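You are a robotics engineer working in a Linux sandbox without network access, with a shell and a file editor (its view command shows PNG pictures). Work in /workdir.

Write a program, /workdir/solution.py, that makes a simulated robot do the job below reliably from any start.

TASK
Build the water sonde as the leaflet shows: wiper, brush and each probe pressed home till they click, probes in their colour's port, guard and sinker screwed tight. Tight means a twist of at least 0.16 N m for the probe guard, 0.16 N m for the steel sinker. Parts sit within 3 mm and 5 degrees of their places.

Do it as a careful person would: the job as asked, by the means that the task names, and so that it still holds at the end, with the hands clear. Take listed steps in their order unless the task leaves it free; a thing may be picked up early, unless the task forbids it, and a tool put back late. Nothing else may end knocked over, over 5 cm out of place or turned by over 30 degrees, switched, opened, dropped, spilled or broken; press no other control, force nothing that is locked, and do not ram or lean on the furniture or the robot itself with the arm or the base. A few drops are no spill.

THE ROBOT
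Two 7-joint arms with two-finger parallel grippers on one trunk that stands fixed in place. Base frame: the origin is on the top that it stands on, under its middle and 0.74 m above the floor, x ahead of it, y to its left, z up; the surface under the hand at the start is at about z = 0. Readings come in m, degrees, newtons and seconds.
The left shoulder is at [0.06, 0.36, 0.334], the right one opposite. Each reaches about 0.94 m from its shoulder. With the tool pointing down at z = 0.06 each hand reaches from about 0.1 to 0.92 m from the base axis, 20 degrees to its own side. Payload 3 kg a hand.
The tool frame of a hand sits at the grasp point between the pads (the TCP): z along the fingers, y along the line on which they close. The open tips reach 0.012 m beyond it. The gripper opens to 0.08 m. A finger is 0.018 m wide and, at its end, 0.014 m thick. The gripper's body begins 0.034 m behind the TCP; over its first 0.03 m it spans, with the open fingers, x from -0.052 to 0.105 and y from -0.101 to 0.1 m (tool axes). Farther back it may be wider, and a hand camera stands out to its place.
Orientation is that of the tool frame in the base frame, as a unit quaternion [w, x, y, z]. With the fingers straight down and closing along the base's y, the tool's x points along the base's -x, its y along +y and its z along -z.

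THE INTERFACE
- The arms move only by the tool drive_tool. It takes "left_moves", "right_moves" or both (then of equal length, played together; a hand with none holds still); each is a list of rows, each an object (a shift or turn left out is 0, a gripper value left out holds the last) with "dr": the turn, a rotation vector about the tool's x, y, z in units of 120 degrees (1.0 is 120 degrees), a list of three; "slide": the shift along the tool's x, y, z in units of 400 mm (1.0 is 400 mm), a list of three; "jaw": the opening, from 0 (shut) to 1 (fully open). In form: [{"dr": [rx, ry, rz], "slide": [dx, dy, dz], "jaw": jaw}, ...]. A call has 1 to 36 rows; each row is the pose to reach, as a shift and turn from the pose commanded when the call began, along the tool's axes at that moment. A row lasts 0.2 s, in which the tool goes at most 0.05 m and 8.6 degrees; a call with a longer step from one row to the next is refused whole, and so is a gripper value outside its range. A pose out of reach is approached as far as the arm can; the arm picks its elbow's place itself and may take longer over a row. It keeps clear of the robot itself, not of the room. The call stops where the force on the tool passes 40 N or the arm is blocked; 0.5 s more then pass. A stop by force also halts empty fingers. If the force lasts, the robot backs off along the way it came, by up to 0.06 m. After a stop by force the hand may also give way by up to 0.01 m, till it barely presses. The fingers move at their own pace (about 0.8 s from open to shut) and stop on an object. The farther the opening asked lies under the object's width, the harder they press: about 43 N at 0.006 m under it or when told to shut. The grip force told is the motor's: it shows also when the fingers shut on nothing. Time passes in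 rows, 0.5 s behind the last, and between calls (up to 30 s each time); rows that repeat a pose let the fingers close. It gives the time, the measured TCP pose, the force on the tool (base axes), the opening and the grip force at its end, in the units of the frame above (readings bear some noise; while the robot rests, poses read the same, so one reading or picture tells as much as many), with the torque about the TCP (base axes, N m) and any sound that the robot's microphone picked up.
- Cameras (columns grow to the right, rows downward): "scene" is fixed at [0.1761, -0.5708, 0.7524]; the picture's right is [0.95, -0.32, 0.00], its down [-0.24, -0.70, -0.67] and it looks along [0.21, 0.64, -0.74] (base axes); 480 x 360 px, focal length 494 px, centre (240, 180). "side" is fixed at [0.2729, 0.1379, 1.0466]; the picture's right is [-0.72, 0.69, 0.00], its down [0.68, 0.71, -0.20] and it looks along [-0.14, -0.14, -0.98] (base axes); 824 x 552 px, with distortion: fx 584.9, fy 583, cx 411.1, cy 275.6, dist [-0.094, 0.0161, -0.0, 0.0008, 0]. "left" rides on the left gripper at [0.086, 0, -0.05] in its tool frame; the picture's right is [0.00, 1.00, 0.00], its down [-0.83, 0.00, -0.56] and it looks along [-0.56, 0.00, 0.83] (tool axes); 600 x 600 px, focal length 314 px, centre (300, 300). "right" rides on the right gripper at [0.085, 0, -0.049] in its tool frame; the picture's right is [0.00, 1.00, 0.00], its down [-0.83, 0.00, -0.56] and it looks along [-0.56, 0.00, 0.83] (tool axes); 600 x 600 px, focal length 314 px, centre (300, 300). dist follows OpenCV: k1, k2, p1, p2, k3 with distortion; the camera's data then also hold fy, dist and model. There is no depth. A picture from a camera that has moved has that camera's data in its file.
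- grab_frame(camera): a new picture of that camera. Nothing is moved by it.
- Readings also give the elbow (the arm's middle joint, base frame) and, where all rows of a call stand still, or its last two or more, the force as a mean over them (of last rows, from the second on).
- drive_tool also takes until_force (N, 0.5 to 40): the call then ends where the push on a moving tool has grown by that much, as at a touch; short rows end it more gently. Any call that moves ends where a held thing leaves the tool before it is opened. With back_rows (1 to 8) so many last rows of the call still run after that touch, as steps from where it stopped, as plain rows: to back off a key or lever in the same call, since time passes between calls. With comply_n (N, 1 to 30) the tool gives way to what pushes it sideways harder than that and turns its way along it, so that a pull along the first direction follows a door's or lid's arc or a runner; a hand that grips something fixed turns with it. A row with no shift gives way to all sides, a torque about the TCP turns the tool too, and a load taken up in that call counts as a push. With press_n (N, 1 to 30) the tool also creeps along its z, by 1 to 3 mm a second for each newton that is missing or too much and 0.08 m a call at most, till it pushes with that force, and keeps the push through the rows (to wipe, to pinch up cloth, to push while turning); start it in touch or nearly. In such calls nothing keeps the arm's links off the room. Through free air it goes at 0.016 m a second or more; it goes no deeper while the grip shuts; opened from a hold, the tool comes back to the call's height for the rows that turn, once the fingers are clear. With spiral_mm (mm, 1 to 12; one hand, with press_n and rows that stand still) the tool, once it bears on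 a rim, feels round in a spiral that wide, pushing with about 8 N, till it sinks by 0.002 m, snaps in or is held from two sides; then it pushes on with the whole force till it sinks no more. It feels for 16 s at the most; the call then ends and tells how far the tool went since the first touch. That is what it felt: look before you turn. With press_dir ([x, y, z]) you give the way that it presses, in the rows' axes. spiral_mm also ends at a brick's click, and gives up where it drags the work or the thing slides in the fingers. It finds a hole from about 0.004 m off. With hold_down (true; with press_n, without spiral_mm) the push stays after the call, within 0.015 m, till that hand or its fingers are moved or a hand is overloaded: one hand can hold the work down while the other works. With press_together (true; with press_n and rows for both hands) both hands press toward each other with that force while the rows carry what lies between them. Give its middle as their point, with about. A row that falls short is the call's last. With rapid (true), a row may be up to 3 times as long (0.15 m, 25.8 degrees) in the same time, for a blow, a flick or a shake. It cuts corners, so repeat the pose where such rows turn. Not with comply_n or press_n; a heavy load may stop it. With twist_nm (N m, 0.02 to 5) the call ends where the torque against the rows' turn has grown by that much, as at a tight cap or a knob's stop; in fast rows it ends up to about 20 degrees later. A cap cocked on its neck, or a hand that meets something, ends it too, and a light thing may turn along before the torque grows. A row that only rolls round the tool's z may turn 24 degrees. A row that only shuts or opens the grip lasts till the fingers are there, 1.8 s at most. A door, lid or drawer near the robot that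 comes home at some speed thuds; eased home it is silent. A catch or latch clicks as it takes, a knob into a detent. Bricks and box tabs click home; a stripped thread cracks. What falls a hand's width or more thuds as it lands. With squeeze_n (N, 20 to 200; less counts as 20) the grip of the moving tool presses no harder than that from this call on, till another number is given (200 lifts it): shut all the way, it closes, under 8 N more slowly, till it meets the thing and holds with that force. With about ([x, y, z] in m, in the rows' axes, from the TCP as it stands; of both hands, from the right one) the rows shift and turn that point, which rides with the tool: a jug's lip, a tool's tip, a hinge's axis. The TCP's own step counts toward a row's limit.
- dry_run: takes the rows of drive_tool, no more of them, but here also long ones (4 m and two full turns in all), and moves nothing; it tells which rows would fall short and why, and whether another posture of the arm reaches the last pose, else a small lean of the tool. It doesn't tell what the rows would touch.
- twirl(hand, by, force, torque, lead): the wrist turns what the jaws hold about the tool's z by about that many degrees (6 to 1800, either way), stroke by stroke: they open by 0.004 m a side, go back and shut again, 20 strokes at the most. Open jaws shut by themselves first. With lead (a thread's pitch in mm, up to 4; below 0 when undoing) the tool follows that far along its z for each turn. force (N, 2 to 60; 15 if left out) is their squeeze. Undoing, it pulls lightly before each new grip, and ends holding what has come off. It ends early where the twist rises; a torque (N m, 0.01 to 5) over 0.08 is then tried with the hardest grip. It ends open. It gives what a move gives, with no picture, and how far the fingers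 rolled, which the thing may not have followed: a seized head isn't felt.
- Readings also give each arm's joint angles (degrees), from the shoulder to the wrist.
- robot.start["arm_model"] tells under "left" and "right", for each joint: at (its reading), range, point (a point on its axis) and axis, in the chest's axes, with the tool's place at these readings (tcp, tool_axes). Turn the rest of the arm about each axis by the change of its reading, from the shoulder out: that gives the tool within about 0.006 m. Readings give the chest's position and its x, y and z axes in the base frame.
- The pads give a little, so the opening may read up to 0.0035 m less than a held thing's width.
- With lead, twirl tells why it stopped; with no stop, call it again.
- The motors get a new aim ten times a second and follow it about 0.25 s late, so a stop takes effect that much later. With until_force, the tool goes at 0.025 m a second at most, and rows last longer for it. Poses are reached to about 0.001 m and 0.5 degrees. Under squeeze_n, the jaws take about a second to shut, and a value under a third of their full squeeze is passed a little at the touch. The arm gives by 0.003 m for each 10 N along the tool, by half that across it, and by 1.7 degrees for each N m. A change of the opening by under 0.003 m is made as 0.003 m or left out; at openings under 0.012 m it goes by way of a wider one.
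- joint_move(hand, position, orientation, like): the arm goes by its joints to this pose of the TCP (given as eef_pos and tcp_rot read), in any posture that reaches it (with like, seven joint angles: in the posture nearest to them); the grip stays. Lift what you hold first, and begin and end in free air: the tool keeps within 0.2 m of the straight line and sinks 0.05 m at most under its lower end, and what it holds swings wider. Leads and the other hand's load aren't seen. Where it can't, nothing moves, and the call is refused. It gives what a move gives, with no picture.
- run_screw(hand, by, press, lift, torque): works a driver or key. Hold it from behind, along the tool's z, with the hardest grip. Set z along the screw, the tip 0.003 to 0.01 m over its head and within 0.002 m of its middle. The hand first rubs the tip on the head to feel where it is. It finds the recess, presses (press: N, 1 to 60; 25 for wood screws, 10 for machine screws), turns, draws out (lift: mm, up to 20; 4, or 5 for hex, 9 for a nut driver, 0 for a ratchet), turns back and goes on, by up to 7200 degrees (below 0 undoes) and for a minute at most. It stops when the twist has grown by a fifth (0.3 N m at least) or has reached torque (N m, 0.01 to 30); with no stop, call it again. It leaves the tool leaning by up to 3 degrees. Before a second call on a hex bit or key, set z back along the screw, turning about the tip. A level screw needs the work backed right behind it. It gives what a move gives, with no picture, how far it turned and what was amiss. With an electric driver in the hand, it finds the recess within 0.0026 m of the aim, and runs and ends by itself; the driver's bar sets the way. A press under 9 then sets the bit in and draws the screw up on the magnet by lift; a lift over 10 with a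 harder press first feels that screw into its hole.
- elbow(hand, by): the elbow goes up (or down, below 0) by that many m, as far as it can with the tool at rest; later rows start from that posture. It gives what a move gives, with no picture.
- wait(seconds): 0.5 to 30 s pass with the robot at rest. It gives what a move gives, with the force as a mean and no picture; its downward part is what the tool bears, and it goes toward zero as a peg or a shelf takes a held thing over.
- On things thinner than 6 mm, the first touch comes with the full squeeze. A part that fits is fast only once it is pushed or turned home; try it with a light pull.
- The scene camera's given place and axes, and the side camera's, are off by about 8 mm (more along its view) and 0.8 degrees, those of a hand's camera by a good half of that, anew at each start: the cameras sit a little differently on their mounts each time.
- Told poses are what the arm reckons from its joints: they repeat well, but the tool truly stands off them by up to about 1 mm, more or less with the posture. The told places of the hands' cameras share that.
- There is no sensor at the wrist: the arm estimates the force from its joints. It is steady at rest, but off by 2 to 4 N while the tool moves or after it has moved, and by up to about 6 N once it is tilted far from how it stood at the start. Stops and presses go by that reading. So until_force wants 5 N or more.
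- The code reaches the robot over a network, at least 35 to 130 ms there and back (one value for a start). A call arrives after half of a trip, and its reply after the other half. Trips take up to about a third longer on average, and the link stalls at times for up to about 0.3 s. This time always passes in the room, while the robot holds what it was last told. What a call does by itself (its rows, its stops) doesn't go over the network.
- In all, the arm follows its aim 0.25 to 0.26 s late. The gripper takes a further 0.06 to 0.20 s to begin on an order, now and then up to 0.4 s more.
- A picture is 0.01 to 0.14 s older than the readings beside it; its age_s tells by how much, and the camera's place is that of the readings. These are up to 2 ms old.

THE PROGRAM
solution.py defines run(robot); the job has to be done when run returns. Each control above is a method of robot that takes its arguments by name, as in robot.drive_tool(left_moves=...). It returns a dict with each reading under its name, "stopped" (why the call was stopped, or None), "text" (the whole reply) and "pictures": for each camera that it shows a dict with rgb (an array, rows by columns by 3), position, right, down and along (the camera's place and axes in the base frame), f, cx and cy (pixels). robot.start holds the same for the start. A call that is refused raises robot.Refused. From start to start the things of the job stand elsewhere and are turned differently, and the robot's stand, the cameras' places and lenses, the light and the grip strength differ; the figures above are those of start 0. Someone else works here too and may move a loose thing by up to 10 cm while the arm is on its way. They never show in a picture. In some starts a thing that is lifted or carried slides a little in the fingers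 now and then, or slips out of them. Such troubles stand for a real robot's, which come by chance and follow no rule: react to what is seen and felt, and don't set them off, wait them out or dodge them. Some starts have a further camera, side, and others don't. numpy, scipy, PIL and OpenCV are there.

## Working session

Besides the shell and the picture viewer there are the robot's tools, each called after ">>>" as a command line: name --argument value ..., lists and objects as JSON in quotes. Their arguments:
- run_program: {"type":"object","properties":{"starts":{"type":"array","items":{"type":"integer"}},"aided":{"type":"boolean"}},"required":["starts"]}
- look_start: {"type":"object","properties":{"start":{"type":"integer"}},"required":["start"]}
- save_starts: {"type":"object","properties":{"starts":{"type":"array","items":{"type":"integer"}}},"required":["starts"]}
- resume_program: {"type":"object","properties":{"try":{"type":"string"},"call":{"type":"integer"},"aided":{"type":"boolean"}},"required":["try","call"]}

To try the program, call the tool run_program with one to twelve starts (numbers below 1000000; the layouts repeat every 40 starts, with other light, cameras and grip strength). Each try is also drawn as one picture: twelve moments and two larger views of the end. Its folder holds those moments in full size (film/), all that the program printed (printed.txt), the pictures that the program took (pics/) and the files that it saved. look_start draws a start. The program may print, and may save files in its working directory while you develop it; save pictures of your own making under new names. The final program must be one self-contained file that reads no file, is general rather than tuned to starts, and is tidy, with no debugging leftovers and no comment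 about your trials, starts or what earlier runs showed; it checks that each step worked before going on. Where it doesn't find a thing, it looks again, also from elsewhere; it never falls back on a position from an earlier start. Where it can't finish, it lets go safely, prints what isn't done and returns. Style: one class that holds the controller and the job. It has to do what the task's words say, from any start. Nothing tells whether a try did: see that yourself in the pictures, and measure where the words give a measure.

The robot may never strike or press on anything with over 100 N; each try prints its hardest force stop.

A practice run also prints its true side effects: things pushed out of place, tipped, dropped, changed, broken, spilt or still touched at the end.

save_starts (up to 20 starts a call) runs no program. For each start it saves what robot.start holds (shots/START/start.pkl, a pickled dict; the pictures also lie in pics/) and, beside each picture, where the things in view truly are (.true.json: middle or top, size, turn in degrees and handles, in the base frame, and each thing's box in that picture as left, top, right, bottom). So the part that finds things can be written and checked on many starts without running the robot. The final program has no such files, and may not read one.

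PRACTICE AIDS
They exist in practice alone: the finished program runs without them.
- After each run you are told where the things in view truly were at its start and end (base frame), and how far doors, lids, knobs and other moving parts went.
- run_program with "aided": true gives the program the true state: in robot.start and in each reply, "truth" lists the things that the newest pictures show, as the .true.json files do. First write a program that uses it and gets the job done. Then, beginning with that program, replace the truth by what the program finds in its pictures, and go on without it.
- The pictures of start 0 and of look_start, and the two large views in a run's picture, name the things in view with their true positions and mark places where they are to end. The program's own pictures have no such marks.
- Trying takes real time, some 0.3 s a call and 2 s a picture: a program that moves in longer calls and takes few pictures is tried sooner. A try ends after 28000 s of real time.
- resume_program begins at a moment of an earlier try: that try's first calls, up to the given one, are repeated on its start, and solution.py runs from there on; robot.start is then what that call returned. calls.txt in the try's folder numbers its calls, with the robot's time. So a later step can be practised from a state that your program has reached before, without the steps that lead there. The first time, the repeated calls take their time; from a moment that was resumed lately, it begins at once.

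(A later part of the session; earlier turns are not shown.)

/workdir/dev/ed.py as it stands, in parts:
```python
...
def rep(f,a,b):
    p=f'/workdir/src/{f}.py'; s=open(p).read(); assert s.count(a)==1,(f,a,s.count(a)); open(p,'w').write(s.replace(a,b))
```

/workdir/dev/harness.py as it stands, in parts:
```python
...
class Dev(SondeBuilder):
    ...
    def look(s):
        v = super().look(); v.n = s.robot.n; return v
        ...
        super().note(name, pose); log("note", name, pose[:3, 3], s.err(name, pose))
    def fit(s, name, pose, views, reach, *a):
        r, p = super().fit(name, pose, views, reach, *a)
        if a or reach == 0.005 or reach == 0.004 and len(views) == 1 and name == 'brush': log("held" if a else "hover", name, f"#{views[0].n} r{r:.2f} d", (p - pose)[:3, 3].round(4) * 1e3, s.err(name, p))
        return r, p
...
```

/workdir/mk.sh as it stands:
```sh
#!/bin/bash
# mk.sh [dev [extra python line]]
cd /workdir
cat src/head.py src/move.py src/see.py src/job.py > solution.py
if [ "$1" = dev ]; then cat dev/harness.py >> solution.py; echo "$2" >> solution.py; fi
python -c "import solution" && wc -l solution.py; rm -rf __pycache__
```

```bash
cd /workdir && sed -n 1,350p src/job.py
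```

```text
    # ---------------------------------------------------------------- finding the things

    def look_from(self, tool):
        self.travel(tool, FULL_OPENING)
        return self.look()

    def look_over(self, point, aside, height=0.33):
        """A picture of a place from a little to its side, with a calibrated hand that gets there easily."""
        span = {hand: norm(point[:2] - SHOULDERS[hand][:2]) for hand in self.seats}
        self.use(min(span, key=lambda hand: abs(span[hand] - 0.4) - 0.25 * (hand == self.hand)))
        way = point[:2] - SHOULDERS[self.hand][:2]
        yaw = bearing(way)
        spot = place(shift(*SHOULDERS[self.hand][:2]) @ turn(Z, yaw), (np.clip(norm(way), 0.33, 0.62), aside, height))
        spot[X] = max(spot[X], 0.22)
        ahead = (point - spot)[:2] @ way / norm(way)
        return self.look_from(pointing(spot, yaw, np.clip(bearing((height, ahead)), -20, 20) - 10))

    def look_closely(self, name, point):
        """Pictures of a place from up to three sides, from near by and where little is in the way."""
        options, views, size = [], [], MODELS[name].pieces[-1].top
        distances = np.array([0.12, 0.19, 0.26]) + size
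        for hand, yaw, distance in itertools.product(self.seats, range(0, 360, 20), distances):
            tool = pointing(point, yaw) @ shift(*-place(self.mounts[hand], (0, 0, distance)))
            blocked = self.distance(np.linspace(point, place(tool, self.mounts[hand][:3, 3]), 20)[1:], (name,)) < 0.005
            cost = self.effort(hand, tool, FULL_OPENING, None) + 15 * distance + 4 * blocked.any()
            options.append(Record(cost=cost, hand=hand, yaw=yaw, tool=tool))
        while len(views) < 3 and options:
            best = min(options, key=lambda option: option.cost + 2 * (option.hand != self.hand))
            if best.cost > WORST:
                break
            options = [option for option in options if abs(wrap(option.yaw - best.yaw)) > 70]
            with suppress(RuntimeError):
                self.use(best.hand)
                views.append(self.look_from(best.tool))
        return views

    def find_rings(self, views):
        """The five port rings by colour, from the view that shows them best; None if none shows them."""
        step, best, rings = 0.0015, 0.3, None
        radii = step * np.hypot(*np.mgrid[-22:23, -22:23])
        circle = np.uint8(np.abs(radii - PORT_CIRCLE) < 0.003)
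        zones = [(radii > inner) & (radii < outer) for inner, outer in ((0.005, 0.008), (-1, 0.003), (0.01, 0.013))]
        ring = sum(weight * zone / zone.sum() for weight, zone in zip((0.5, -0.2, -0.3), zones))
        for view in views:
            points = self.grid(view.tool[:3, 3], 0.34, step, HEAD)
            pixels = self.project(view, points)
            layers = [cv2.filter2D(self.sample(self.cue(view, colour), pixels), -1, ring) for colour in COLOURS]
            evidence = np.min([cv2.dilate(layer, circle) for layer in layers], axis=0)
            if evidence.max() > best:
                best = evidence.max()
                near = norm(points - points[evidence == best][0], axis=2) < PORT_CIRCLE + 0.005
                rings = {colour: points[near][layer[near].argmax()] for colour, layer in zip(COLOURS, layers)}
        return rings

    def calibrate(self, rings):
        """Looks at the rings from all round, then solves for the camera's mount and the sonde's pose."""
        hand, centre = self.hand, np.mean(list(rings.values()), axis=0)
        angles = {colour: bearing(centre - ring) for colour, ring in rings.items()}
        yaw = np.degrees(np.angle(np.exp(5j * np.radians(list(angles.values()))).sum())) / 5
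        ports = {colour: turn(Z, 72 * round((angle - yaw) / 72)) @ shift(-PORT_CIRCLE)
                 for colour, angle in angles.items()}
        values, sightings = np.r_[np.zeros(6), centre[:2], np.radians(yaw)], []

        def adopt(values):
            self.corrections[hand] = motion(values[:6])
            self.things["sonde"] = motion([*values[6:8], 0, 0, 0, values[8]])
            return {colour: place(self.things["sonde"] @ port, (0, 0, HEAD)) for colour, port in ports.items()}

        def errors(values):
            rings = adopt(values)
            misses = [self.project(view, rings[colour]) - pixel for view, colour, pixel in sightings]
            return np.r_[np.ravel(misses), values[:3] / 0.012, values[3:6] / 0.025]

        for count, (roll, height, aside) in enumerate(2 * CALIBRATION, 1):
            rings, heading = adopt(values), bearing(centre - SHOULDERS[hand]) - roll * MIRROR[hand][6]
            view = self.look_from(pointing((*values[6:8], height), heading) @ shift(aside, aside))
            for colour, ring in rings.items():
                rating, pose = self.find(f"{colour} ring", [view], ring, 0.05)
                if rating > 0.5:
                    sightings.append((view, colour, self.project(view, pose[:3, 3])))
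            values = least_squares(errors, values, x_scale=0.001, loss="soft_l1").x
            if count >= len(CALIBRATION) and len(sightings) >= 20 and np.median(np.abs(errors(values))) < 1.5:
                self.seats[hand], self.ports = self.things["sonde"], ports
                return

    def find_leaflet(self, views):
        """Notes the leaflet's easel, which the arms must keep away from."""
        poses = [shift(x, y) @ self.things["sonde"] @ MODELS["leaflet"].rests[0]
                 for x in np.arange(0.08, 0.3, 0.04) for y in np.arange(-0.25, 0.26, 0.05)]
        pose = max(poses, key=lambda pose: self.rate("leaflet", pose, views))
        for _ in range(2):
            rating, pose = self.fit("leaflet", pose, views, 0.03)
        if rating > 0.2:
            self.things["leaflet"] = pose
            self.things["easel"] = pose @ inv(MODELS["leaflet"].rests[0]) @ shift(0.195)

    def find_rack(self, views, centre, radius):
        """Finds the probes that stand in the rack by their colours, and the wiper in the remaining cell."""
        names = [name for name in PARTS if name.endswith("probe") and name not in self.built + self.waiting]
        rating, anchor = self.find(names[-1], views, centre, radius, PARTS[names[-1]].rests[:1])
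        if rating < SEEN:
            return
        racks = [shift(*anchor[:2, 3]) @ turn(Z, yaw) @ shift(*-cell[:2])
                 for cell in RACK_CELLS[:3] for yaw in range(0, 360, 3)]
        sleeves = np.array([place(rack, RACK_CELLS) for rack in racks]).reshape(-1, 1, 3)
        sleeves = sleeves + np.linspace((0, 0, 0.03), (0, 0, 0.06), 5)
        evidence = np.stack([sum(self.sample(self.cue(view, PARTS[name].cue), self.project(view, sleeves)).sum(axis=1)
                                 for view in views).reshape(len(racks), -1) for name in names], axis=1)
        best = np.argmax([table[linear_sum_assignment(-table)].sum() for table in evidence])
        rack, cells = racks[best], list(linear_sum_assignment(-evidence[best])[1])
        found = {}
        for name, cell in zip(names, cells):
            rating, pose = self.fit(name, shift(*place(rack, RACK_CELLS[cell])), views, 0.004)
            if rating > 1.5 * SEEN:
                self.note(name, pose)
                found[cell] = complex(*pose[:2, 3])
        if len(found) > 2:
            seen, ideal = np.array(list(found.values())), RACK_CELLS[list(found)] @ (1, 1j, 0)
            yaw = np.angle(np.vdot(ideal - ideal.mean(), seen - seen.mean()))
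            middle = np.mean(seen - ideal * np.exp(1j * yaw))
            self.things["rack"] = motion([middle.real, middle.imag, 0, 0, 0, yaw])
        if len(found) == len(COLOURS) and "wiper" not in self.built:
            pose = shift(*place(self.things["rack"], np.delete(RACK_CELLS, cells, axis=0)[0]))
            if self.rate("wiper", pose, views) > SEEN:
                self.note("wiper", pose)

    def note(self, name, pose):
        self.things[name] = pose
        self.lost.discard(name)

    def recognise(self, name, views, centre, radius, least=SEEN):
        """Notes a part if the views show it within radius of the centre, lying in a way that is expected."""
        if name in RACKED:
            self.find_rack(views, centre, radius + 0.1)
            if name not in self.lost:
                least = self.rate(name, self.things[name], views) + 0.05
        rests = PARTS[name].rests[1:] if name in RACKED else self.rests[name]
        rating, pose = self.find(name, views, centre, radius, rests)
        if rating > least:
            self.note(name, pose)

    def survey(self):
        """Finds the sonde, calibrates each hand that reaches it, and finds everything round it."""
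        views, rings, hands = [], None, list(SHOULDERS)
        for ahead, hand in itertools.product((0.27, 0.36), SHOULDERS):
            if hand in hands and hand not in self.seats:
                self.use(hand)
                own = [self.look_from(pointing((ahead, y, 0.43), 0, -10)) for y in SURVEY[hand]]
                rings = self.find_rings(own) or rings
                if rings:
                    hands = [side for side in SHOULDERS if norm(rings["red"] - SHOULDERS[side]) < 0.73]
                if rings and hand in hands:
                    self.calibrate(rings)
                views += own if hand in self.seats else []
        if not self.seats:
            raise RuntimeError("the sonde is not found")
        self.things["sonde"] = np.array([*self.seats.values()][-1])
        centre = self.things["sonde"][:3, 3]
        self.lost = set(PARTS)
        self.find_leaflet(views)
        self.find_rack(views, centre, WORKSPACE)
        for name in DELIVERED:
            self.recognise(name, views, centre, WORKSPACE)

    def examine(self, name):
        """Looks from near by at a part that may have fallen, and takes it as lost if that does not bear it out."""
        views = self.look_closely(name, self.middle(name))
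        rating, pose = self.find_fallen(name, views, self.things[name]) if views else (0, None)
        self.lost.add(name)
        if rating > (2.5 if PARTS[name].cue in HUES else 1.5) * SEEN:
            self.note(name, pose)

    def locate(self, name):
        """Looks for a part where it was last, then in ever wider circles."""
        self.lost.add(name)
        sonde = self.things["sonde"][:3, 3]
        last = self.middle(name) if name in self.things else sonde
        places = [last, last] + [sonde + (x, y, 0) for x, y in ((0, -0.2), (0, 0.2), (-0.12, 0), (0.12, -0.3))]
        for count, point in enumerate(places):
            views = [self.look_over(point, aside, 0.43 if count else 0.33) for aside in (-0.09, 0.09)]
            fallen = len(self.rests[name]) > 1
            self.recognise(name, views, point, 0.3 if count else 0.13, SEEN if fallen else 2 * SEEN)
            if name not in self.lost and (fallen or name in RACKED and self.things[name][Z, Z] < 0.9):
                self.examine(name)
            if name not in self.lost:
                self.cage_grips = self.grips_on_cage(views) if name == "guard" else []
                for other in set(self.things) & set(PARTS) - {name, *self.built, *RACKED}:
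                    if norm(self.middle(other) - self.middle(name)) < 0.25:
                        self.recognise(other, views, self.middle(other), 0.12, 2 * SEEN)
                return
            self.rests[name] = PARTS[name].rests
        raise RuntimeError("it is not found")

    # ---------------------------------------------------------------- planning

    def home(self, name, hand):
        """The pose of a part once it is built in, as this hand reckons it."""
        port = self.ports.get(PARTS[name].cue, turn(Z, 90))
        return self.seats[hand] @ port @ shift(z=PARTS[name].home)

    def effort(self, hand, tool, gap, name, swung=()):
        """The cost of having the hand at this pose: its strain, failures there, and its nearness to other things,
        also of points that it swings about. The fingertips may skim what is under them. The lying guard rolls
        at a touch, so it gets a wider berth."""
        points = place(tool, np.vstack([PALM] + self.fingers(gap)))
        if points[:, Z].min() < SKIM / 2:
            return np.inf
        points[points[:, Z] < RACK_TOP + 0.005, Z] += 0.003
        room = self.distance(points, (name,), KEEP_OUT[hand]).min()
        if name != "guard" and "guard" in self.things and self.things["guard"][Z, Z] < 0.9:
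            cage = [(self.things["guard"], PARTS["guard"].pieces)]
            room = min(room, self.distance_to(cage, np.vstack([points, *swung])).min() - 0.005)
        if room < 0.001:
            return np.inf
        failures = sum(who == hand and max(np.divide(apart(tool, pose), (0.03, 40))) < 1 for who, pose in self.failures)
        brushes = sum(self.distance(corners, (name,)).min() < 0.002 for corners in swung)
        return self.posture(hand, tool)[0] + min(0.012 / room, 6) + 3 * failures + 5 * brushes

    def grips_on_cage(self, views):
        """Rough grips on the guard as it lies: on its bars, and on its rim if that faces up."""
        pose = self.things["guard"]
        if pose[Z, Z] > 0.9:
            return []
        return [grip(height, 0.0125, (angle, angle + 180), 3, 0.038 * turn(Z, angle)[:2, X], rough=True)
                for angle in range(self.cage_roll(pose, views), 360, 60)
                for height in (0.04, 0.072)] + RIM_GRIPS * int(pose[Z, Z] < -0.5)

    def lift(self, points):
        """How far the fingers must stay above a grip to skim the top, or the sonde's plate or the rack under them."""
        lowest = points[:, Z].min() - SKIM
        for level in (RACK_TOP, PLATE):
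            below = points[points[:, Z] < level + SKIM] * (1, 1, 0) + (0, 0, level)
            if 0 < level - lowest < 0.009 and self.distance(below, PARTS, ()).min() < 0.003:
                return level - lowest
        return np.clip(-lowest, 0, 0.009)

    def grasps(self, name, pose, goal, rough):
        """Ways to take a part from above and turn it to the goal's attitude, cheapest first,
        each with the tool's pose in the part's frame before the fingers shut (approach) and after (pose)."""
        model, found = PARTS[name], []
        may_skew = abs(pose[Z, X if name in RACKED else Z]) > 0.9
        holds = [hold for hold in model.grips + self.cage_grips * (name == "guard")
                 if (rough or not hold.rough) and (may_skew or not hold.skew)]
        for hold, tilt in itertools.product(holds, TILTS):
            fingers, in_cage = np.vstack(self.fingers(hold.opening)), name == "guard" and hold.rough
            outside = PALM if in_cage else np.vstack([PALM, fingers])
            pivot = shift(*place(pose, hold.point))
            swung = pivot @ turn(Z, hold.skew) @ inv(pivot) @ pose
            for spin in set(np.mod(hold.spins, 360)):
                tool = swung @ shift(*hold.point) @ turn(Z, spin) @ turn(Y, 180 - tilt)
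                askew = abs(tool[Z, Y])
                if slant(tool) < 57 and askew < 0.6:
                    tool = shift(z=self.lift(place(tool, fingers))) @ tool
                    approach, local = inv(pose) @ tool, inv(swung if abs(hold.skew) < 90 else pose) @ tool
                    final = slant(self.rolled(name, goal, local) @ local)
                    room = self.distance_to([(UPRIGHT, model.pieces)], place(approach, outside)).min()
                    if final < 100 and room > 0.001:
                        found.append(Record(approach=approach, pose=local, tilt=tilt, grip=hold,
                                            cost=hold.cost + final / 12 + 5 * askew))
        return sorted(found, key=lambda grasp: grasp.cost)

    @staticmethod
    def rolled(name, pose, grasp):
        """A part's pose rolled about its axis, as its symmetry allows, so that the tool points down the most."""
        poses = pose @ turn(Z, np.arange(0, 360, PARTS[name].symmetry or 5))
        return poses[(poses @ grasp)[:, Z, Z].argmin()]

    def best_goal(self, name, hand, grasp, goals):
        """The easiest of some (cost, pose) goals for this grasp, turned as the part's symmetry allows. Where the hand
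        would be too low, a part that is only set down may be let go a little early."""
        model, options, fingers = PARTS[name], [], np.vstack(self.fingers(grasp.grip.width + 0.008))
        for cost, goal in goals:
            spins = range(0, 360, 30 if len(goals) > 1 else model.symmetry or 9)
            poses = goal @ turn(Z, np.array(spins)) if goal[Z, Z] > 0.9 else [self.rolled(name, goal, grasp.pose)]
            for tool in np.array(poses) @ grasp.pose:
                if place(tool, np.vstack([PALM, fingers]))[:, Z].min() < SKIM:
                    tool = min(tool @ turn(Y, 12), tool @ turn(Y, -12), key=slant)
                    tool = shift(z=np.clip(SKIM - place(tool, np.vstack([PALM, fingers]))[:, Z].min(), 0, 0.01)) @ tool
                effort = self.effort(hand, tool, grasp.grip.width + 0.006, name)
                options.append((cost + effort, tool @ inv(grasp.pose)))
        return min(options, key=first)

    def plan(self, name, goals=None):
        """The easiest hand and grasp to take a part to one of the goals, or else home; None if all are bad."""
        pose, best, goal_costs = self.things[name], Record(cost=WORST + self.setbacks, grasp=None), {}
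        if not goals and pose[Z, Z] < 0.9 and name not in RACKED:
            return None
        corners = corners_of(PARTS[name].pieces)
        grasps = self.grasps(name, pose, goals[0][1] if goals else UPRIGHT, rough=bool(goals))
        for grasp, hand in itertools.product(grasps, self.seats):
            if not goals and name == "guard" and grasp.tilt:
                continue
            cost, kind = grasp.cost + 0.7 * (hand != self.hand), (hand, id(grasp.grip), grasp.tilt)
            if cost + goal_costs.get(kind, 0) < best.cost:
                swung = [place(pose @ grasp.approach @ inv(grasp.pose), corners)] if grasp.grip.skew else []
                cost += self.effort(hand, pose @ grasp.approach, grasp.grip.opening, name, swung)
                if cost < best.cost and kind not in goal_costs:
                    goal_costs[kind] = self.best_goal(name, hand, grasp, goals or [(0, self.home(name, hand))])[0]
                if cost + goal_costs.get(kind, 0) < best.cost:
                    best = Record(cost=cost + goal_costs[kind], hand=hand, grasp=grasp, goals=goals)
        return best if best.grasp else None

    def free_spots(self, name, hemmed):
        """Bare places on the top near the sonde that a hand reaches well, away from the rack and any hemmed-in part."""
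        sonde = self.things["sonde"][:3, 3]
        points = self.grid(sonde, 0.26, 0.02, 0.02)
        room = self.distance(points.reshape(-1, 3), (name,)).reshape(points.shape[:2])
        span = np.min([np.abs(norm(points[..., :2] - SHOULDERS[hand][:2], axis=2) - 0.44)
                       for hand in self.seats], axis=0)
        rack = self.things.get("rack", shift(y=1))[:3, 3] - sonde
        usable = (room > 0.065) & ((points - sonde) @ rack < 0.5 * rack @ rack) & (points[..., X] > 0.18)
        if hemmed:
            usable &= norm(points - self.middle(hemmed), axis=2) > 0.2
        merit = np.float32(usable * (1 + np.minimum(room, 0.15) - np.maximum(span, 0.1) - span / 10))
        return [shift(*spot[:2]) for spot in self.peaks(merit, points, 1, 4)]

    def plan_aside(self, name, hemmed=None):
        """A plan to stand a part on a free spot or, failing that, to lay it where it is then easy to take."""
        spots, (upright, side, *_) = self.free_spots(name, hemmed), PARTS[name].rests
        plan = spots and name not in RACKED and self.plan(name, [(0, spot @ upright) for spot in spots])
        if plan and plan.cost < EASY + 3:
            return plan
        grasps = self.grasps(name, side, upright, rough=name == "brush")[:16]
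        goals = [(min(grasp.cost + self.effort(hand, pose @ grasp.approach, grasp.grip.opening, name)
                      for grasp in grasps for hand in self.seats), pose)
                 for pose in (spot @ turn(Z, yaw) @ side for spot in spots for yaw in range(0, 360, 45))]
        goals = [(cost - min(map(first, goals)), pose) for cost, pose in goals if cost < WORST]
        laid = goals and self.plan(name, goals)
        return laid if laid and not (plan and plan.cost < laid.cost + 4) else plan

    # ---------------------------------------------------------------- handling the parts

    def pick(self, name, plan):
        """Looks at the part from above, takes it and lifts it. Until that has worked, the grasp counts as failed.
        From the first touch until it is set down, the part may come to lie in any way."""
        grasp, pose, hover = plan.grasp, self.things[name], HOVER * (3 if name == "guard" else 1)
        self.use(plan.hand)
        self.failures.append((self.hand, pose @ grasp.approach))
        self.lost.add(name)
        for _ in range(3):
            self.travel(shift(z=hover) @ pose @ grasp.approach, grasp.grip.opening, hover)
            rating, seen = self.fit(name, pose, [self.look()], 0.005)
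            error, pose = apart(pose @ grasp.approach, seen @ grasp.approach)[0], seen
            if rating < SEEN or error > 0.015:
                if len(self.failures) > 1:
                    self.rests[name] = PARTS[name].rests
                raise RuntimeError("it is not where it was")
            if error < 0.003:
                break
```

```bash
cd /workdir && sed -n 350,700p src/job.py
```

```text
                break
        self.things[name], self.rests[name] = pose, PARTS[name].rests
        if hover > HOVER:
            self.follow([shift(z=HOVER) @ pose @ grasp.approach])
        met = any(self.reach(shift(z=height) @ pose @ grasp.approach, 8) for height in (0.03, 0))
        if met and apart(self.tool(), pose @ grasp.approach)[0] > 0.004:
            raise RuntimeError("the hand met something on its way down")
        self.set_jaws(0)
        if not self.holds(grasp.grip):
            self.refused += [(pose, 0.015)] * (name not in RACKED)
            raise RuntimeError("the fingers missed it")
        self.failures.pop()
        offset = inv(self.tool()) @ self.things.pop(name) @ grasp.approach @ inv(grasp.pose)
        offset = shift(y=-place(offset, grasp.grip.point)[Y]) @ offset
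        self.held = Record(name=name, pose=inv(offset), grip=grasp.grip, origin=pose, goals=plan.goals)
        self.follow([shift(z=0.02) @ self.tool()], [shift(z=HOVER) @ self.tool()])

    def load(self):
        """The pose of the held part."""
        return self.tool() @ inv(self.held.pose)

    def let_go(self):
        """Opens the fingers a little round the held part and notes where it is."""
        self.note(self.held.name, self.load())
        width, self.held = self.held.grip.width, None
        self.set_jaws(width + 0.008)

    def check_hold(self):
        """Looks at the held part, and takes note if it has clearly slid in the fingers."""
        name, view = self.held.name, self.look()
        expected, freedoms = view.tool @ inv(self.held.pose), [1, 2, 5] if PARTS[name].symmetry else [1, 2]
        rating, pose = self.fit(name, expected, [view], 0.003, view.tool, freedoms, 1000)
        if rating > max(SEEN, self.rate(name, expected, [view]) + 0.05):
            self.held.pose = inv(pose) @ view.tool

    def put_down(self):
        """Sets the held part down at one of its goals, or else where it was taken, and draws the hand off it.
        Each spot is tried once."""
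        name, goals = self.held.name, self.held.goals or []
        cost, goal = self.best_goal(name, self.hand, self.held, [*goals, (WORST, self.held.origin)])
        if not np.isfinite(cost):
            raise RuntimeError("there is no place to put it down")
        spot = self.middle(name, goal)
        self.held.goals = [other for other in goals if norm(self.middle(name, other[1]) - spot) > 0.03]
        self.travel(shift(z=HOVER) @ goal @ self.held.pose, depth=HOVER)
        for _ in range(3):
            if self.load()[Z, 3] > goal[Z, 3] + 0.006:
                self.lower(self.tool()[Z, 3], 6)
        self.press(2, 3)
        self.let_go()
        self.lost.add(name)
        self.rests[name] = [min(PARTS[name].rests, key=lambda rest: abs(rest[Z, Z] - goal[Z, Z]))]
        back = self.tool() @ shift(z=-0.045)
        self.follow([back], [shift(z=HOVER) @ back])

    def move_aside(self, name, hemmed=None):
        """Moves a part to a free spot if there is a way to, and tells whether there was."""
        self.locate(name)
        plan = self.plan_aside(name, hemmed)
        if plan:
            self.pick(name, plan)
            self.put_down()
        return bool(plan)

    def make_room(self, name):
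        """Moves the nearest loose part away from one that no hand gets at."""
        self.lost.add(name)
        spans = {other: norm(self.middle(other) - self.middle(name)) for other in DELIVERED
                 if other in self.things and other not in (name, *self.built)}
        if not any(self.move_aside(other, name) for other in sorted(spans, key=spans.get) if spans[other] < 0.19):
            raise RuntimeError("there is no way to take it")

    def guard_would_hem_in(self, name):
        """Whether a part will be hard to take once the guard is on the sonde."""
        things = self.things
        self.things = dict(things, guard=self.home("guard", self.hand))
        plan = self.plan(name) or self.plan_aside(name)
        self.things = things
        return not plan or plan.cost > EASY + 3

    def fetch(self, name):
        """Takes a part so that it can be built in, first standing it up or moving it to a better place."""
        for moves in range(6):
            for other in DELIVERED:
                if other in self.lost and other != name:
                    with suppress(RuntimeError):
                        self.locate(other)
            if name == "guard" and not moves and "sinker" not in self.lost and self.guard_would_hem_in("sinker"):
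                self.move_aside("sinker")
            if name in self.lost or name not in RACKED:
                self.locate(name)
            plan = self.plan(name)
            in_rack = name in RACKED and self.things[name][Z, Z] > 0.9
            aside = None if plan and (in_rack or plan.cost < EASY + 4 * moves) else self.plan_aside(name)
            if plan and not (aside and aside.cost + 3 < plan.cost):
                return self.pick(name, plan)
            if aside:
                self.pick(name, aside)
                self.put_down()
            else:
                self.make_room(name)
        raise RuntimeError("it does not come to lie well")

    def height_over_home(self):
        return self.load()[Z, 3] - PARTS[self.held.name].home

    def offer(self):
        """Carries the held part over its seat and lowers it until it touches."""
        name = self.held.name
        cost, goal = self.best_goal(name, self.hand, self.held, [(0, self.home(name, self.hand))])
        if cost > WORST + self.setbacks:
            raise RuntimeError("its seat cannot be reached with this grasp")
        top = max([HEAD] + [PARTS[other].home + PARTS[other].pieces[-1].top for other in self.built]) - goal[Z, 3]
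        self.travel(shift(z=top + 0.025) @ goal @ self.held.pose, depth=top + 0.025)
        if name not in RACKED:
            self.check_hold()
        self.clicked = False
        if self.held.origin[Z, Z] < 0.9:
            self.refused.append((self.held.origin, np.inf))
        for height in sorted({top + 0.008, PARTS[name].entry + 0.008, -0.004}, reverse=True):
            if self.height_over_home() > height + 0.004 and self.reach(shift(z=height) @ goal @ self.held.pose):
                return

    def push_harder(self):
        """Takes the sideways load off a part that is pressed in its seat, and pushes on in small steps."""
        for _ in range(6):
            force = self.read("force")
            if self.clicked or self.drive([self.change_to(shift(*0.00015 * force[:2], -0.001) @ self.tool())]):
                return

    def sinks_in(self):
        """Whether the offered part is in its seat, or goes in under a light push."""
        rim = PARTS[self.held.name].entry - 0.003
        if self.height_over_home() > rim:
            self.press(12, 4)
        return self.height_over_home() < rim or self.clicked

    def check_rod(self):
        """Looks how a held rod has slid or turned between the pads; its height must be known."""
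        name, view = self.held.name, self.look()
        upright = shift(*(view.tool @ inv(self.held.pose))[:3, 3]) @ turn(Z, bearing(view.tool[:2, Y]) - 90)
        (low, low_shift), (high, high_shift) = self.rod_ends(name, view, upright)
        if low_shift is not None:
            if high_shift is None:
                high, high_shift = self.held.grip.point[Z], 0
            lean = turn(Y, bearing((high - low, high_shift - low_shift)))
            self.held.pose = inv(upright @ shift(low_shift, 0, low) @ lean @ shift(z=-low)) @ view.tool

    def tap(self, tool):
        """Lifts the held part, moves it over to this pose and lowers it until it touches."""
        self.rise(tool[Z, 3] + 0.003)
        self.follow([tool])
        self.lower(0.025)

    def feel_for_seat(self):
        """Learns how a part sits in the fingers, from a touch on its seat's rim and from a look at it.
        Then taps round until it sinks in."""
        name, entry, touched = self.held.name, PARTS[self.held.name].entry, self.tool()
        self.tap(shift(z=0.012) @ touched @ shift(y=0.0025))
        rim = self.height_over_home() + max(touched[Z, 3] - self.tool()[Z, 3], 0)
        self.held.pose = inv(shift(z=entry - rim) @ self.load()) @ self.tool()
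        if name in RACKED:
            self.rise(self.tool()[Z, 3] + 0.08)
            self.check_rod()
        foot = self.home(name, self.hand)[:3, 3] + (0, 0, entry)
        aim = shift(*foot) @ turn(Z, bearing(self.tool()[:2, Y]) - 90)
        start = shift(*foot) @ turn(Z, bearing(self.load()[:2, X])) @ self.held.pose
        for along, across in TAPS:
            self.tap(aim @ shift(along, across, 0.005) @ inv(aim) @ start)
            if self.sinks_in():
                return
        raise RuntimeError("it did not find its seat")

    def click_home(self):
        """Presses the offered part into its seat until it clicks."""
        for attempt in range(2):
            if attempt or not self.sinks_in():
                self.feel_for_seat()
            self.press(30, 8)
            self.push_harder()
            self.press(2, 6)
            if self.clicked and self.height_over_home() < 0.008:
                return
        raise RuntimeError("it did not click home")

    def straighten(self, name, grasp):
        """Takes up the play of the wiper's shaft, so that the brush sits square over the sonde's middle."""
        for _ in range(4):
            rating, seen = self.fit(name, self.things[name], [self.look()], 0.004)
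            goal = self.home(name, self.hand)
            goal = min(goal, goal @ turn(Z, 180), key=lambda pose: apart(pose, seen)[1])
            self.things[name] = seen
            if rating < SEEN or max(np.divide(apart(seen, goal), (0.001, 2))) < 1:
                return
            self.set_jaws(grasp.grip.opening)
            if not any(self.reach(shift(z=height) @ seen @ grasp.pose) for height in (0.02, 0.001)):
                self.set_jaws(0)
                self.reach(shift(z=0.001) @ goal @ grasp.pose)
                self.set_jaws(grasp.grip.opening)
            self.rise(self.tool()[Z, 3] + HOVER)

    def start_thread(self):
        """Feels for the thread until the offered part holds on to it under a light pull."""
        for attempt in range(4):
            if attempt:
                self.lower(self.height_over_home() + 0.002)
                self.press(10, 4, spiral_mm=4)
            self.press(2, 3)
            if self.lower(-0.006, 8):
                return self.press(2, 4)
        raise RuntimeError("it did not find its thread")

    def wind_back(self, opening):
        self.set_jaws(opening)
        self.roll((STROKE[self.hand][0] - self.read("joint angles")[6]) * MIRROR[self.hand][6])

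    def take_for_stroke(self, name, turned):
        """Winds the open hand back and grips the part on its thread. Returns the roll that is left."""
        model, hold = PARTS[name], PARTS[name].grips[0]
        self.wind_back(hold.opening)
        point = place(self.home(name, self.hand), hold.point + (0, 0, model.lead * max(THREAD_TURNS - turned / 360, 0)))
        self.follow([pointing(point, bearing(self.tool()[:2, Y]) - 90)])
        self.set_jaws(0)
        if not self.holds(hold):
            self.lost.add(name)
            raise RuntimeError("it is not on its thread")
        return abs(STROKE[self.hand][1] - self.read("joint angles")[6])

    def twist(self):
        """Turns on by the proof angle in small steps, and returns the mean of the twists read on the way."""
        readings = []
        for _ in range(10):
            self.roll(PROOF_ANGLE / 10)
            readings.append(self.read("wrist_torque")[Z])
        return np.mean(readings)

    def screw_tight(self, name):
        """Turns the part down its thread until the twist, over what the open hand reads, is above the one asked for.
        The pads slip before the thread can come to harm."""
        model, hold = PARTS[name], PARTS[name].grips[0]
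        point = place(self.home(name, self.hand), hold.point + (0, 0, THREAD_TURNS * model.lead))
        if self.tool()[Z, Z] > -0.999 or norm(self.tool()[:3, 3] - point) > 0.01:
            self.rise(self.tool()[Z, 3] + HOVER)
            self.travel(pointing(point + (0, 0, HOVER), bearing(point - SHOULDERS[self.hand])), FULL_OPENING, HOVER)
            self.lower(HOVER, 8)
        self.wind_back(hold.opening)
        idle, turned, left = self.twist(), 0.0, 0.0
        for _ in range(20):
            if left < PROOF_ANGLE:
                left = self.take_for_stroke(name, turned)
            free = min(left, 360 * THREAD_TURNS - turned)
            went, stopped = self.roll(free, model.lead) if free > 10 else (0, True)
            if stopped and left - went >= PROOF_ANGLE:
                went += PROOF_ANGLE
                if self.twist() - idle > 1.4 * TIGHT:
                    return self.set_jaws(hold.opening)
            turned, left = turned + went, left - went
        raise RuntimeError("it does not get tight")

    def recover(self):
        """Frees the hand after a trouble and lifts it clear."""
        if self.held and not self.holds(self.held.grip):
            name = self.held.name
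            self.let_go()
            self.lost.add(name)
        elif not self.held and self.read("grasp_force") > 5:
            self.set_jaws(self.read("finger_gap") + 0.012)
        self.rise(min(self.tool()[Z, 3] + 0.1, HIGH))
        if self.held:
            self.put_down()

    def must_wait(self, name):
        """Whether this is a probe that has fallen. The order of the probes is free, so those that still stand
        in its way go first."""
        if name not in RACKED[1:-1] or RACKED[-1] in self.built or name not in self.lost:
            return False
        self.locate(name)
        return self.things[name][Z, Z] < 0.9

    def build_in(self, name):
        """One step of the leaflet, begun again from where things are if something goes wrong."""
        seated, trouble, self.failures, self.refused = False, None, [], []
        for attempt in range(ATTEMPTS):
            self.setbacks = attempt
            if self.bumps > 2:
                break
            try:
                if trouble:
                    self.recover()
                    if self.must_wait(name):
                        return self.waiting.append(name)
                if not seated or name in self.lost:
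                    self.fetch(name)
                    self.offer()
                    self.start_thread() if PARTS[name].lead else self.click_home()
                    seated = self.held
                    self.let_go()
                if PARTS[name].lead:
                    self.screw_tight(name)
                self.things[name][:3, 3] = self.home(name, self.hand)[:3, 3]
                self.rise(self.tool()[Z, 3] + HOVER)
                if PARTS[name].symmetry:
                    self.straighten(name, seated)
                return self.built.append(name)
            except self.troubles as error:
                trouble = f"{name}: {error}"
                print("Trouble with the", trouble)
        raise RuntimeError(trouble)

    def withdraw(self):
        """Sets down what is still held, on a free spot or else straight below, and takes the hand away."""
        with suppress(*self.troubles):
            if self.held:
                self.recover()
        with suppress(*self.troubles):
            if self.held:
                for _ in range(4):
                    self.lower(0.14, 6)
                self.let_go()
        with suppress(*self.troubles):
            self.rise(HIGH)

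    def work(self):
        try:
            self.survey()
            for name in PARTS:
                self.build_in(name)
                while self.waiting and name == RACKED[-1]:
                    self.lost.add(self.waiting[-1])
                    self.build_in(self.waiting.pop())
            print("The sonde is built.")
        except self.troubles as error:
            print(f"Stopped ({error}). Not built in:", ", ".join(name for name in PARTS if name not in self.built))
        self.withdraw()


def run(robot):
    SondeBuilder(robot).work()
```

```bash
cd /workdir && cat > /tmp/e1.py <<'E'
from ed import *
rep('job', "rating, seen = self.fit(name, pose, [self.look()], 0.005)", "rating, seen = self.fit(name, pose, [self.look()], 0.005, stiffness=3000)")
E
cat dev/ed.py; /tmp/py /tmp/e1.py && sed -i 's/def fit(s, name, pose, views, reach, \*a):/def fit(s, name, pose, views, reach, *a, **kw):/; s/r, p = super().fit(name, pose, views, reach, \*a)$/r, p = super().fit(name, pose, views, reach, *a, **kw)/; s/if a or reach == 0.005 or reach/if (len(a) == 3) or kw or reach/' dev/harness.py && grep -n "def fit" -A4 dev/harness.py && grep -n stiffness src/*.py && ./mk.sh dev
```

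```text
def sub(f,a,b):
    s=open(f'/workdir/src/{f}.py').read(); assert s.count(a)==1,(f,s.count(a),a); open(f'/workdir/src/{f}.py','w').write(s.replace(a,b))
def between(f,a,b,new):
    s=open(f'/workdir/src/{f}.py').read(); i=s.index(a); j=s.index(b,i); open(f'/workdir/src/{f}.py','w').write(s[:i]+new+s[j:])
def rep(f,a,b):
    p=f'/workdir/src/{f}.py'; s=open(p).read(); assert s.count(a)==1,(f,a,s.count(a)); open(p,'w').write(s.replace(a,b))
50:    def fit(s, name, pose, views, reach, *a, **kw):
51-        r, p = super().fit(name, pose, views, reach, *a, **kw)
52-        if (len(a) == 3) or kw or reach == 0.004 and len(views) == 1 and name == 'brush': log("held" if a else "hover", name, f"#{views[0].n} r{r:.2f} d", (p - pose)[:3, 3].round(4) * 1e3, s.err(name, p))
53-        return r, p
54-    def find(s, name, views, *a):
src/job.py:343:            rating, seen = self.fit(name, pose, [self.look()], 0.005, stiffness=3000)
src/see.py:175:    def fit(self, name, pose, views, reach, pivot=None, freedoms=None, stiffness=0.0):
src/see.py:192:            return stiffness * (values @ values) - rate(moved(values))
1620 solution.py
```

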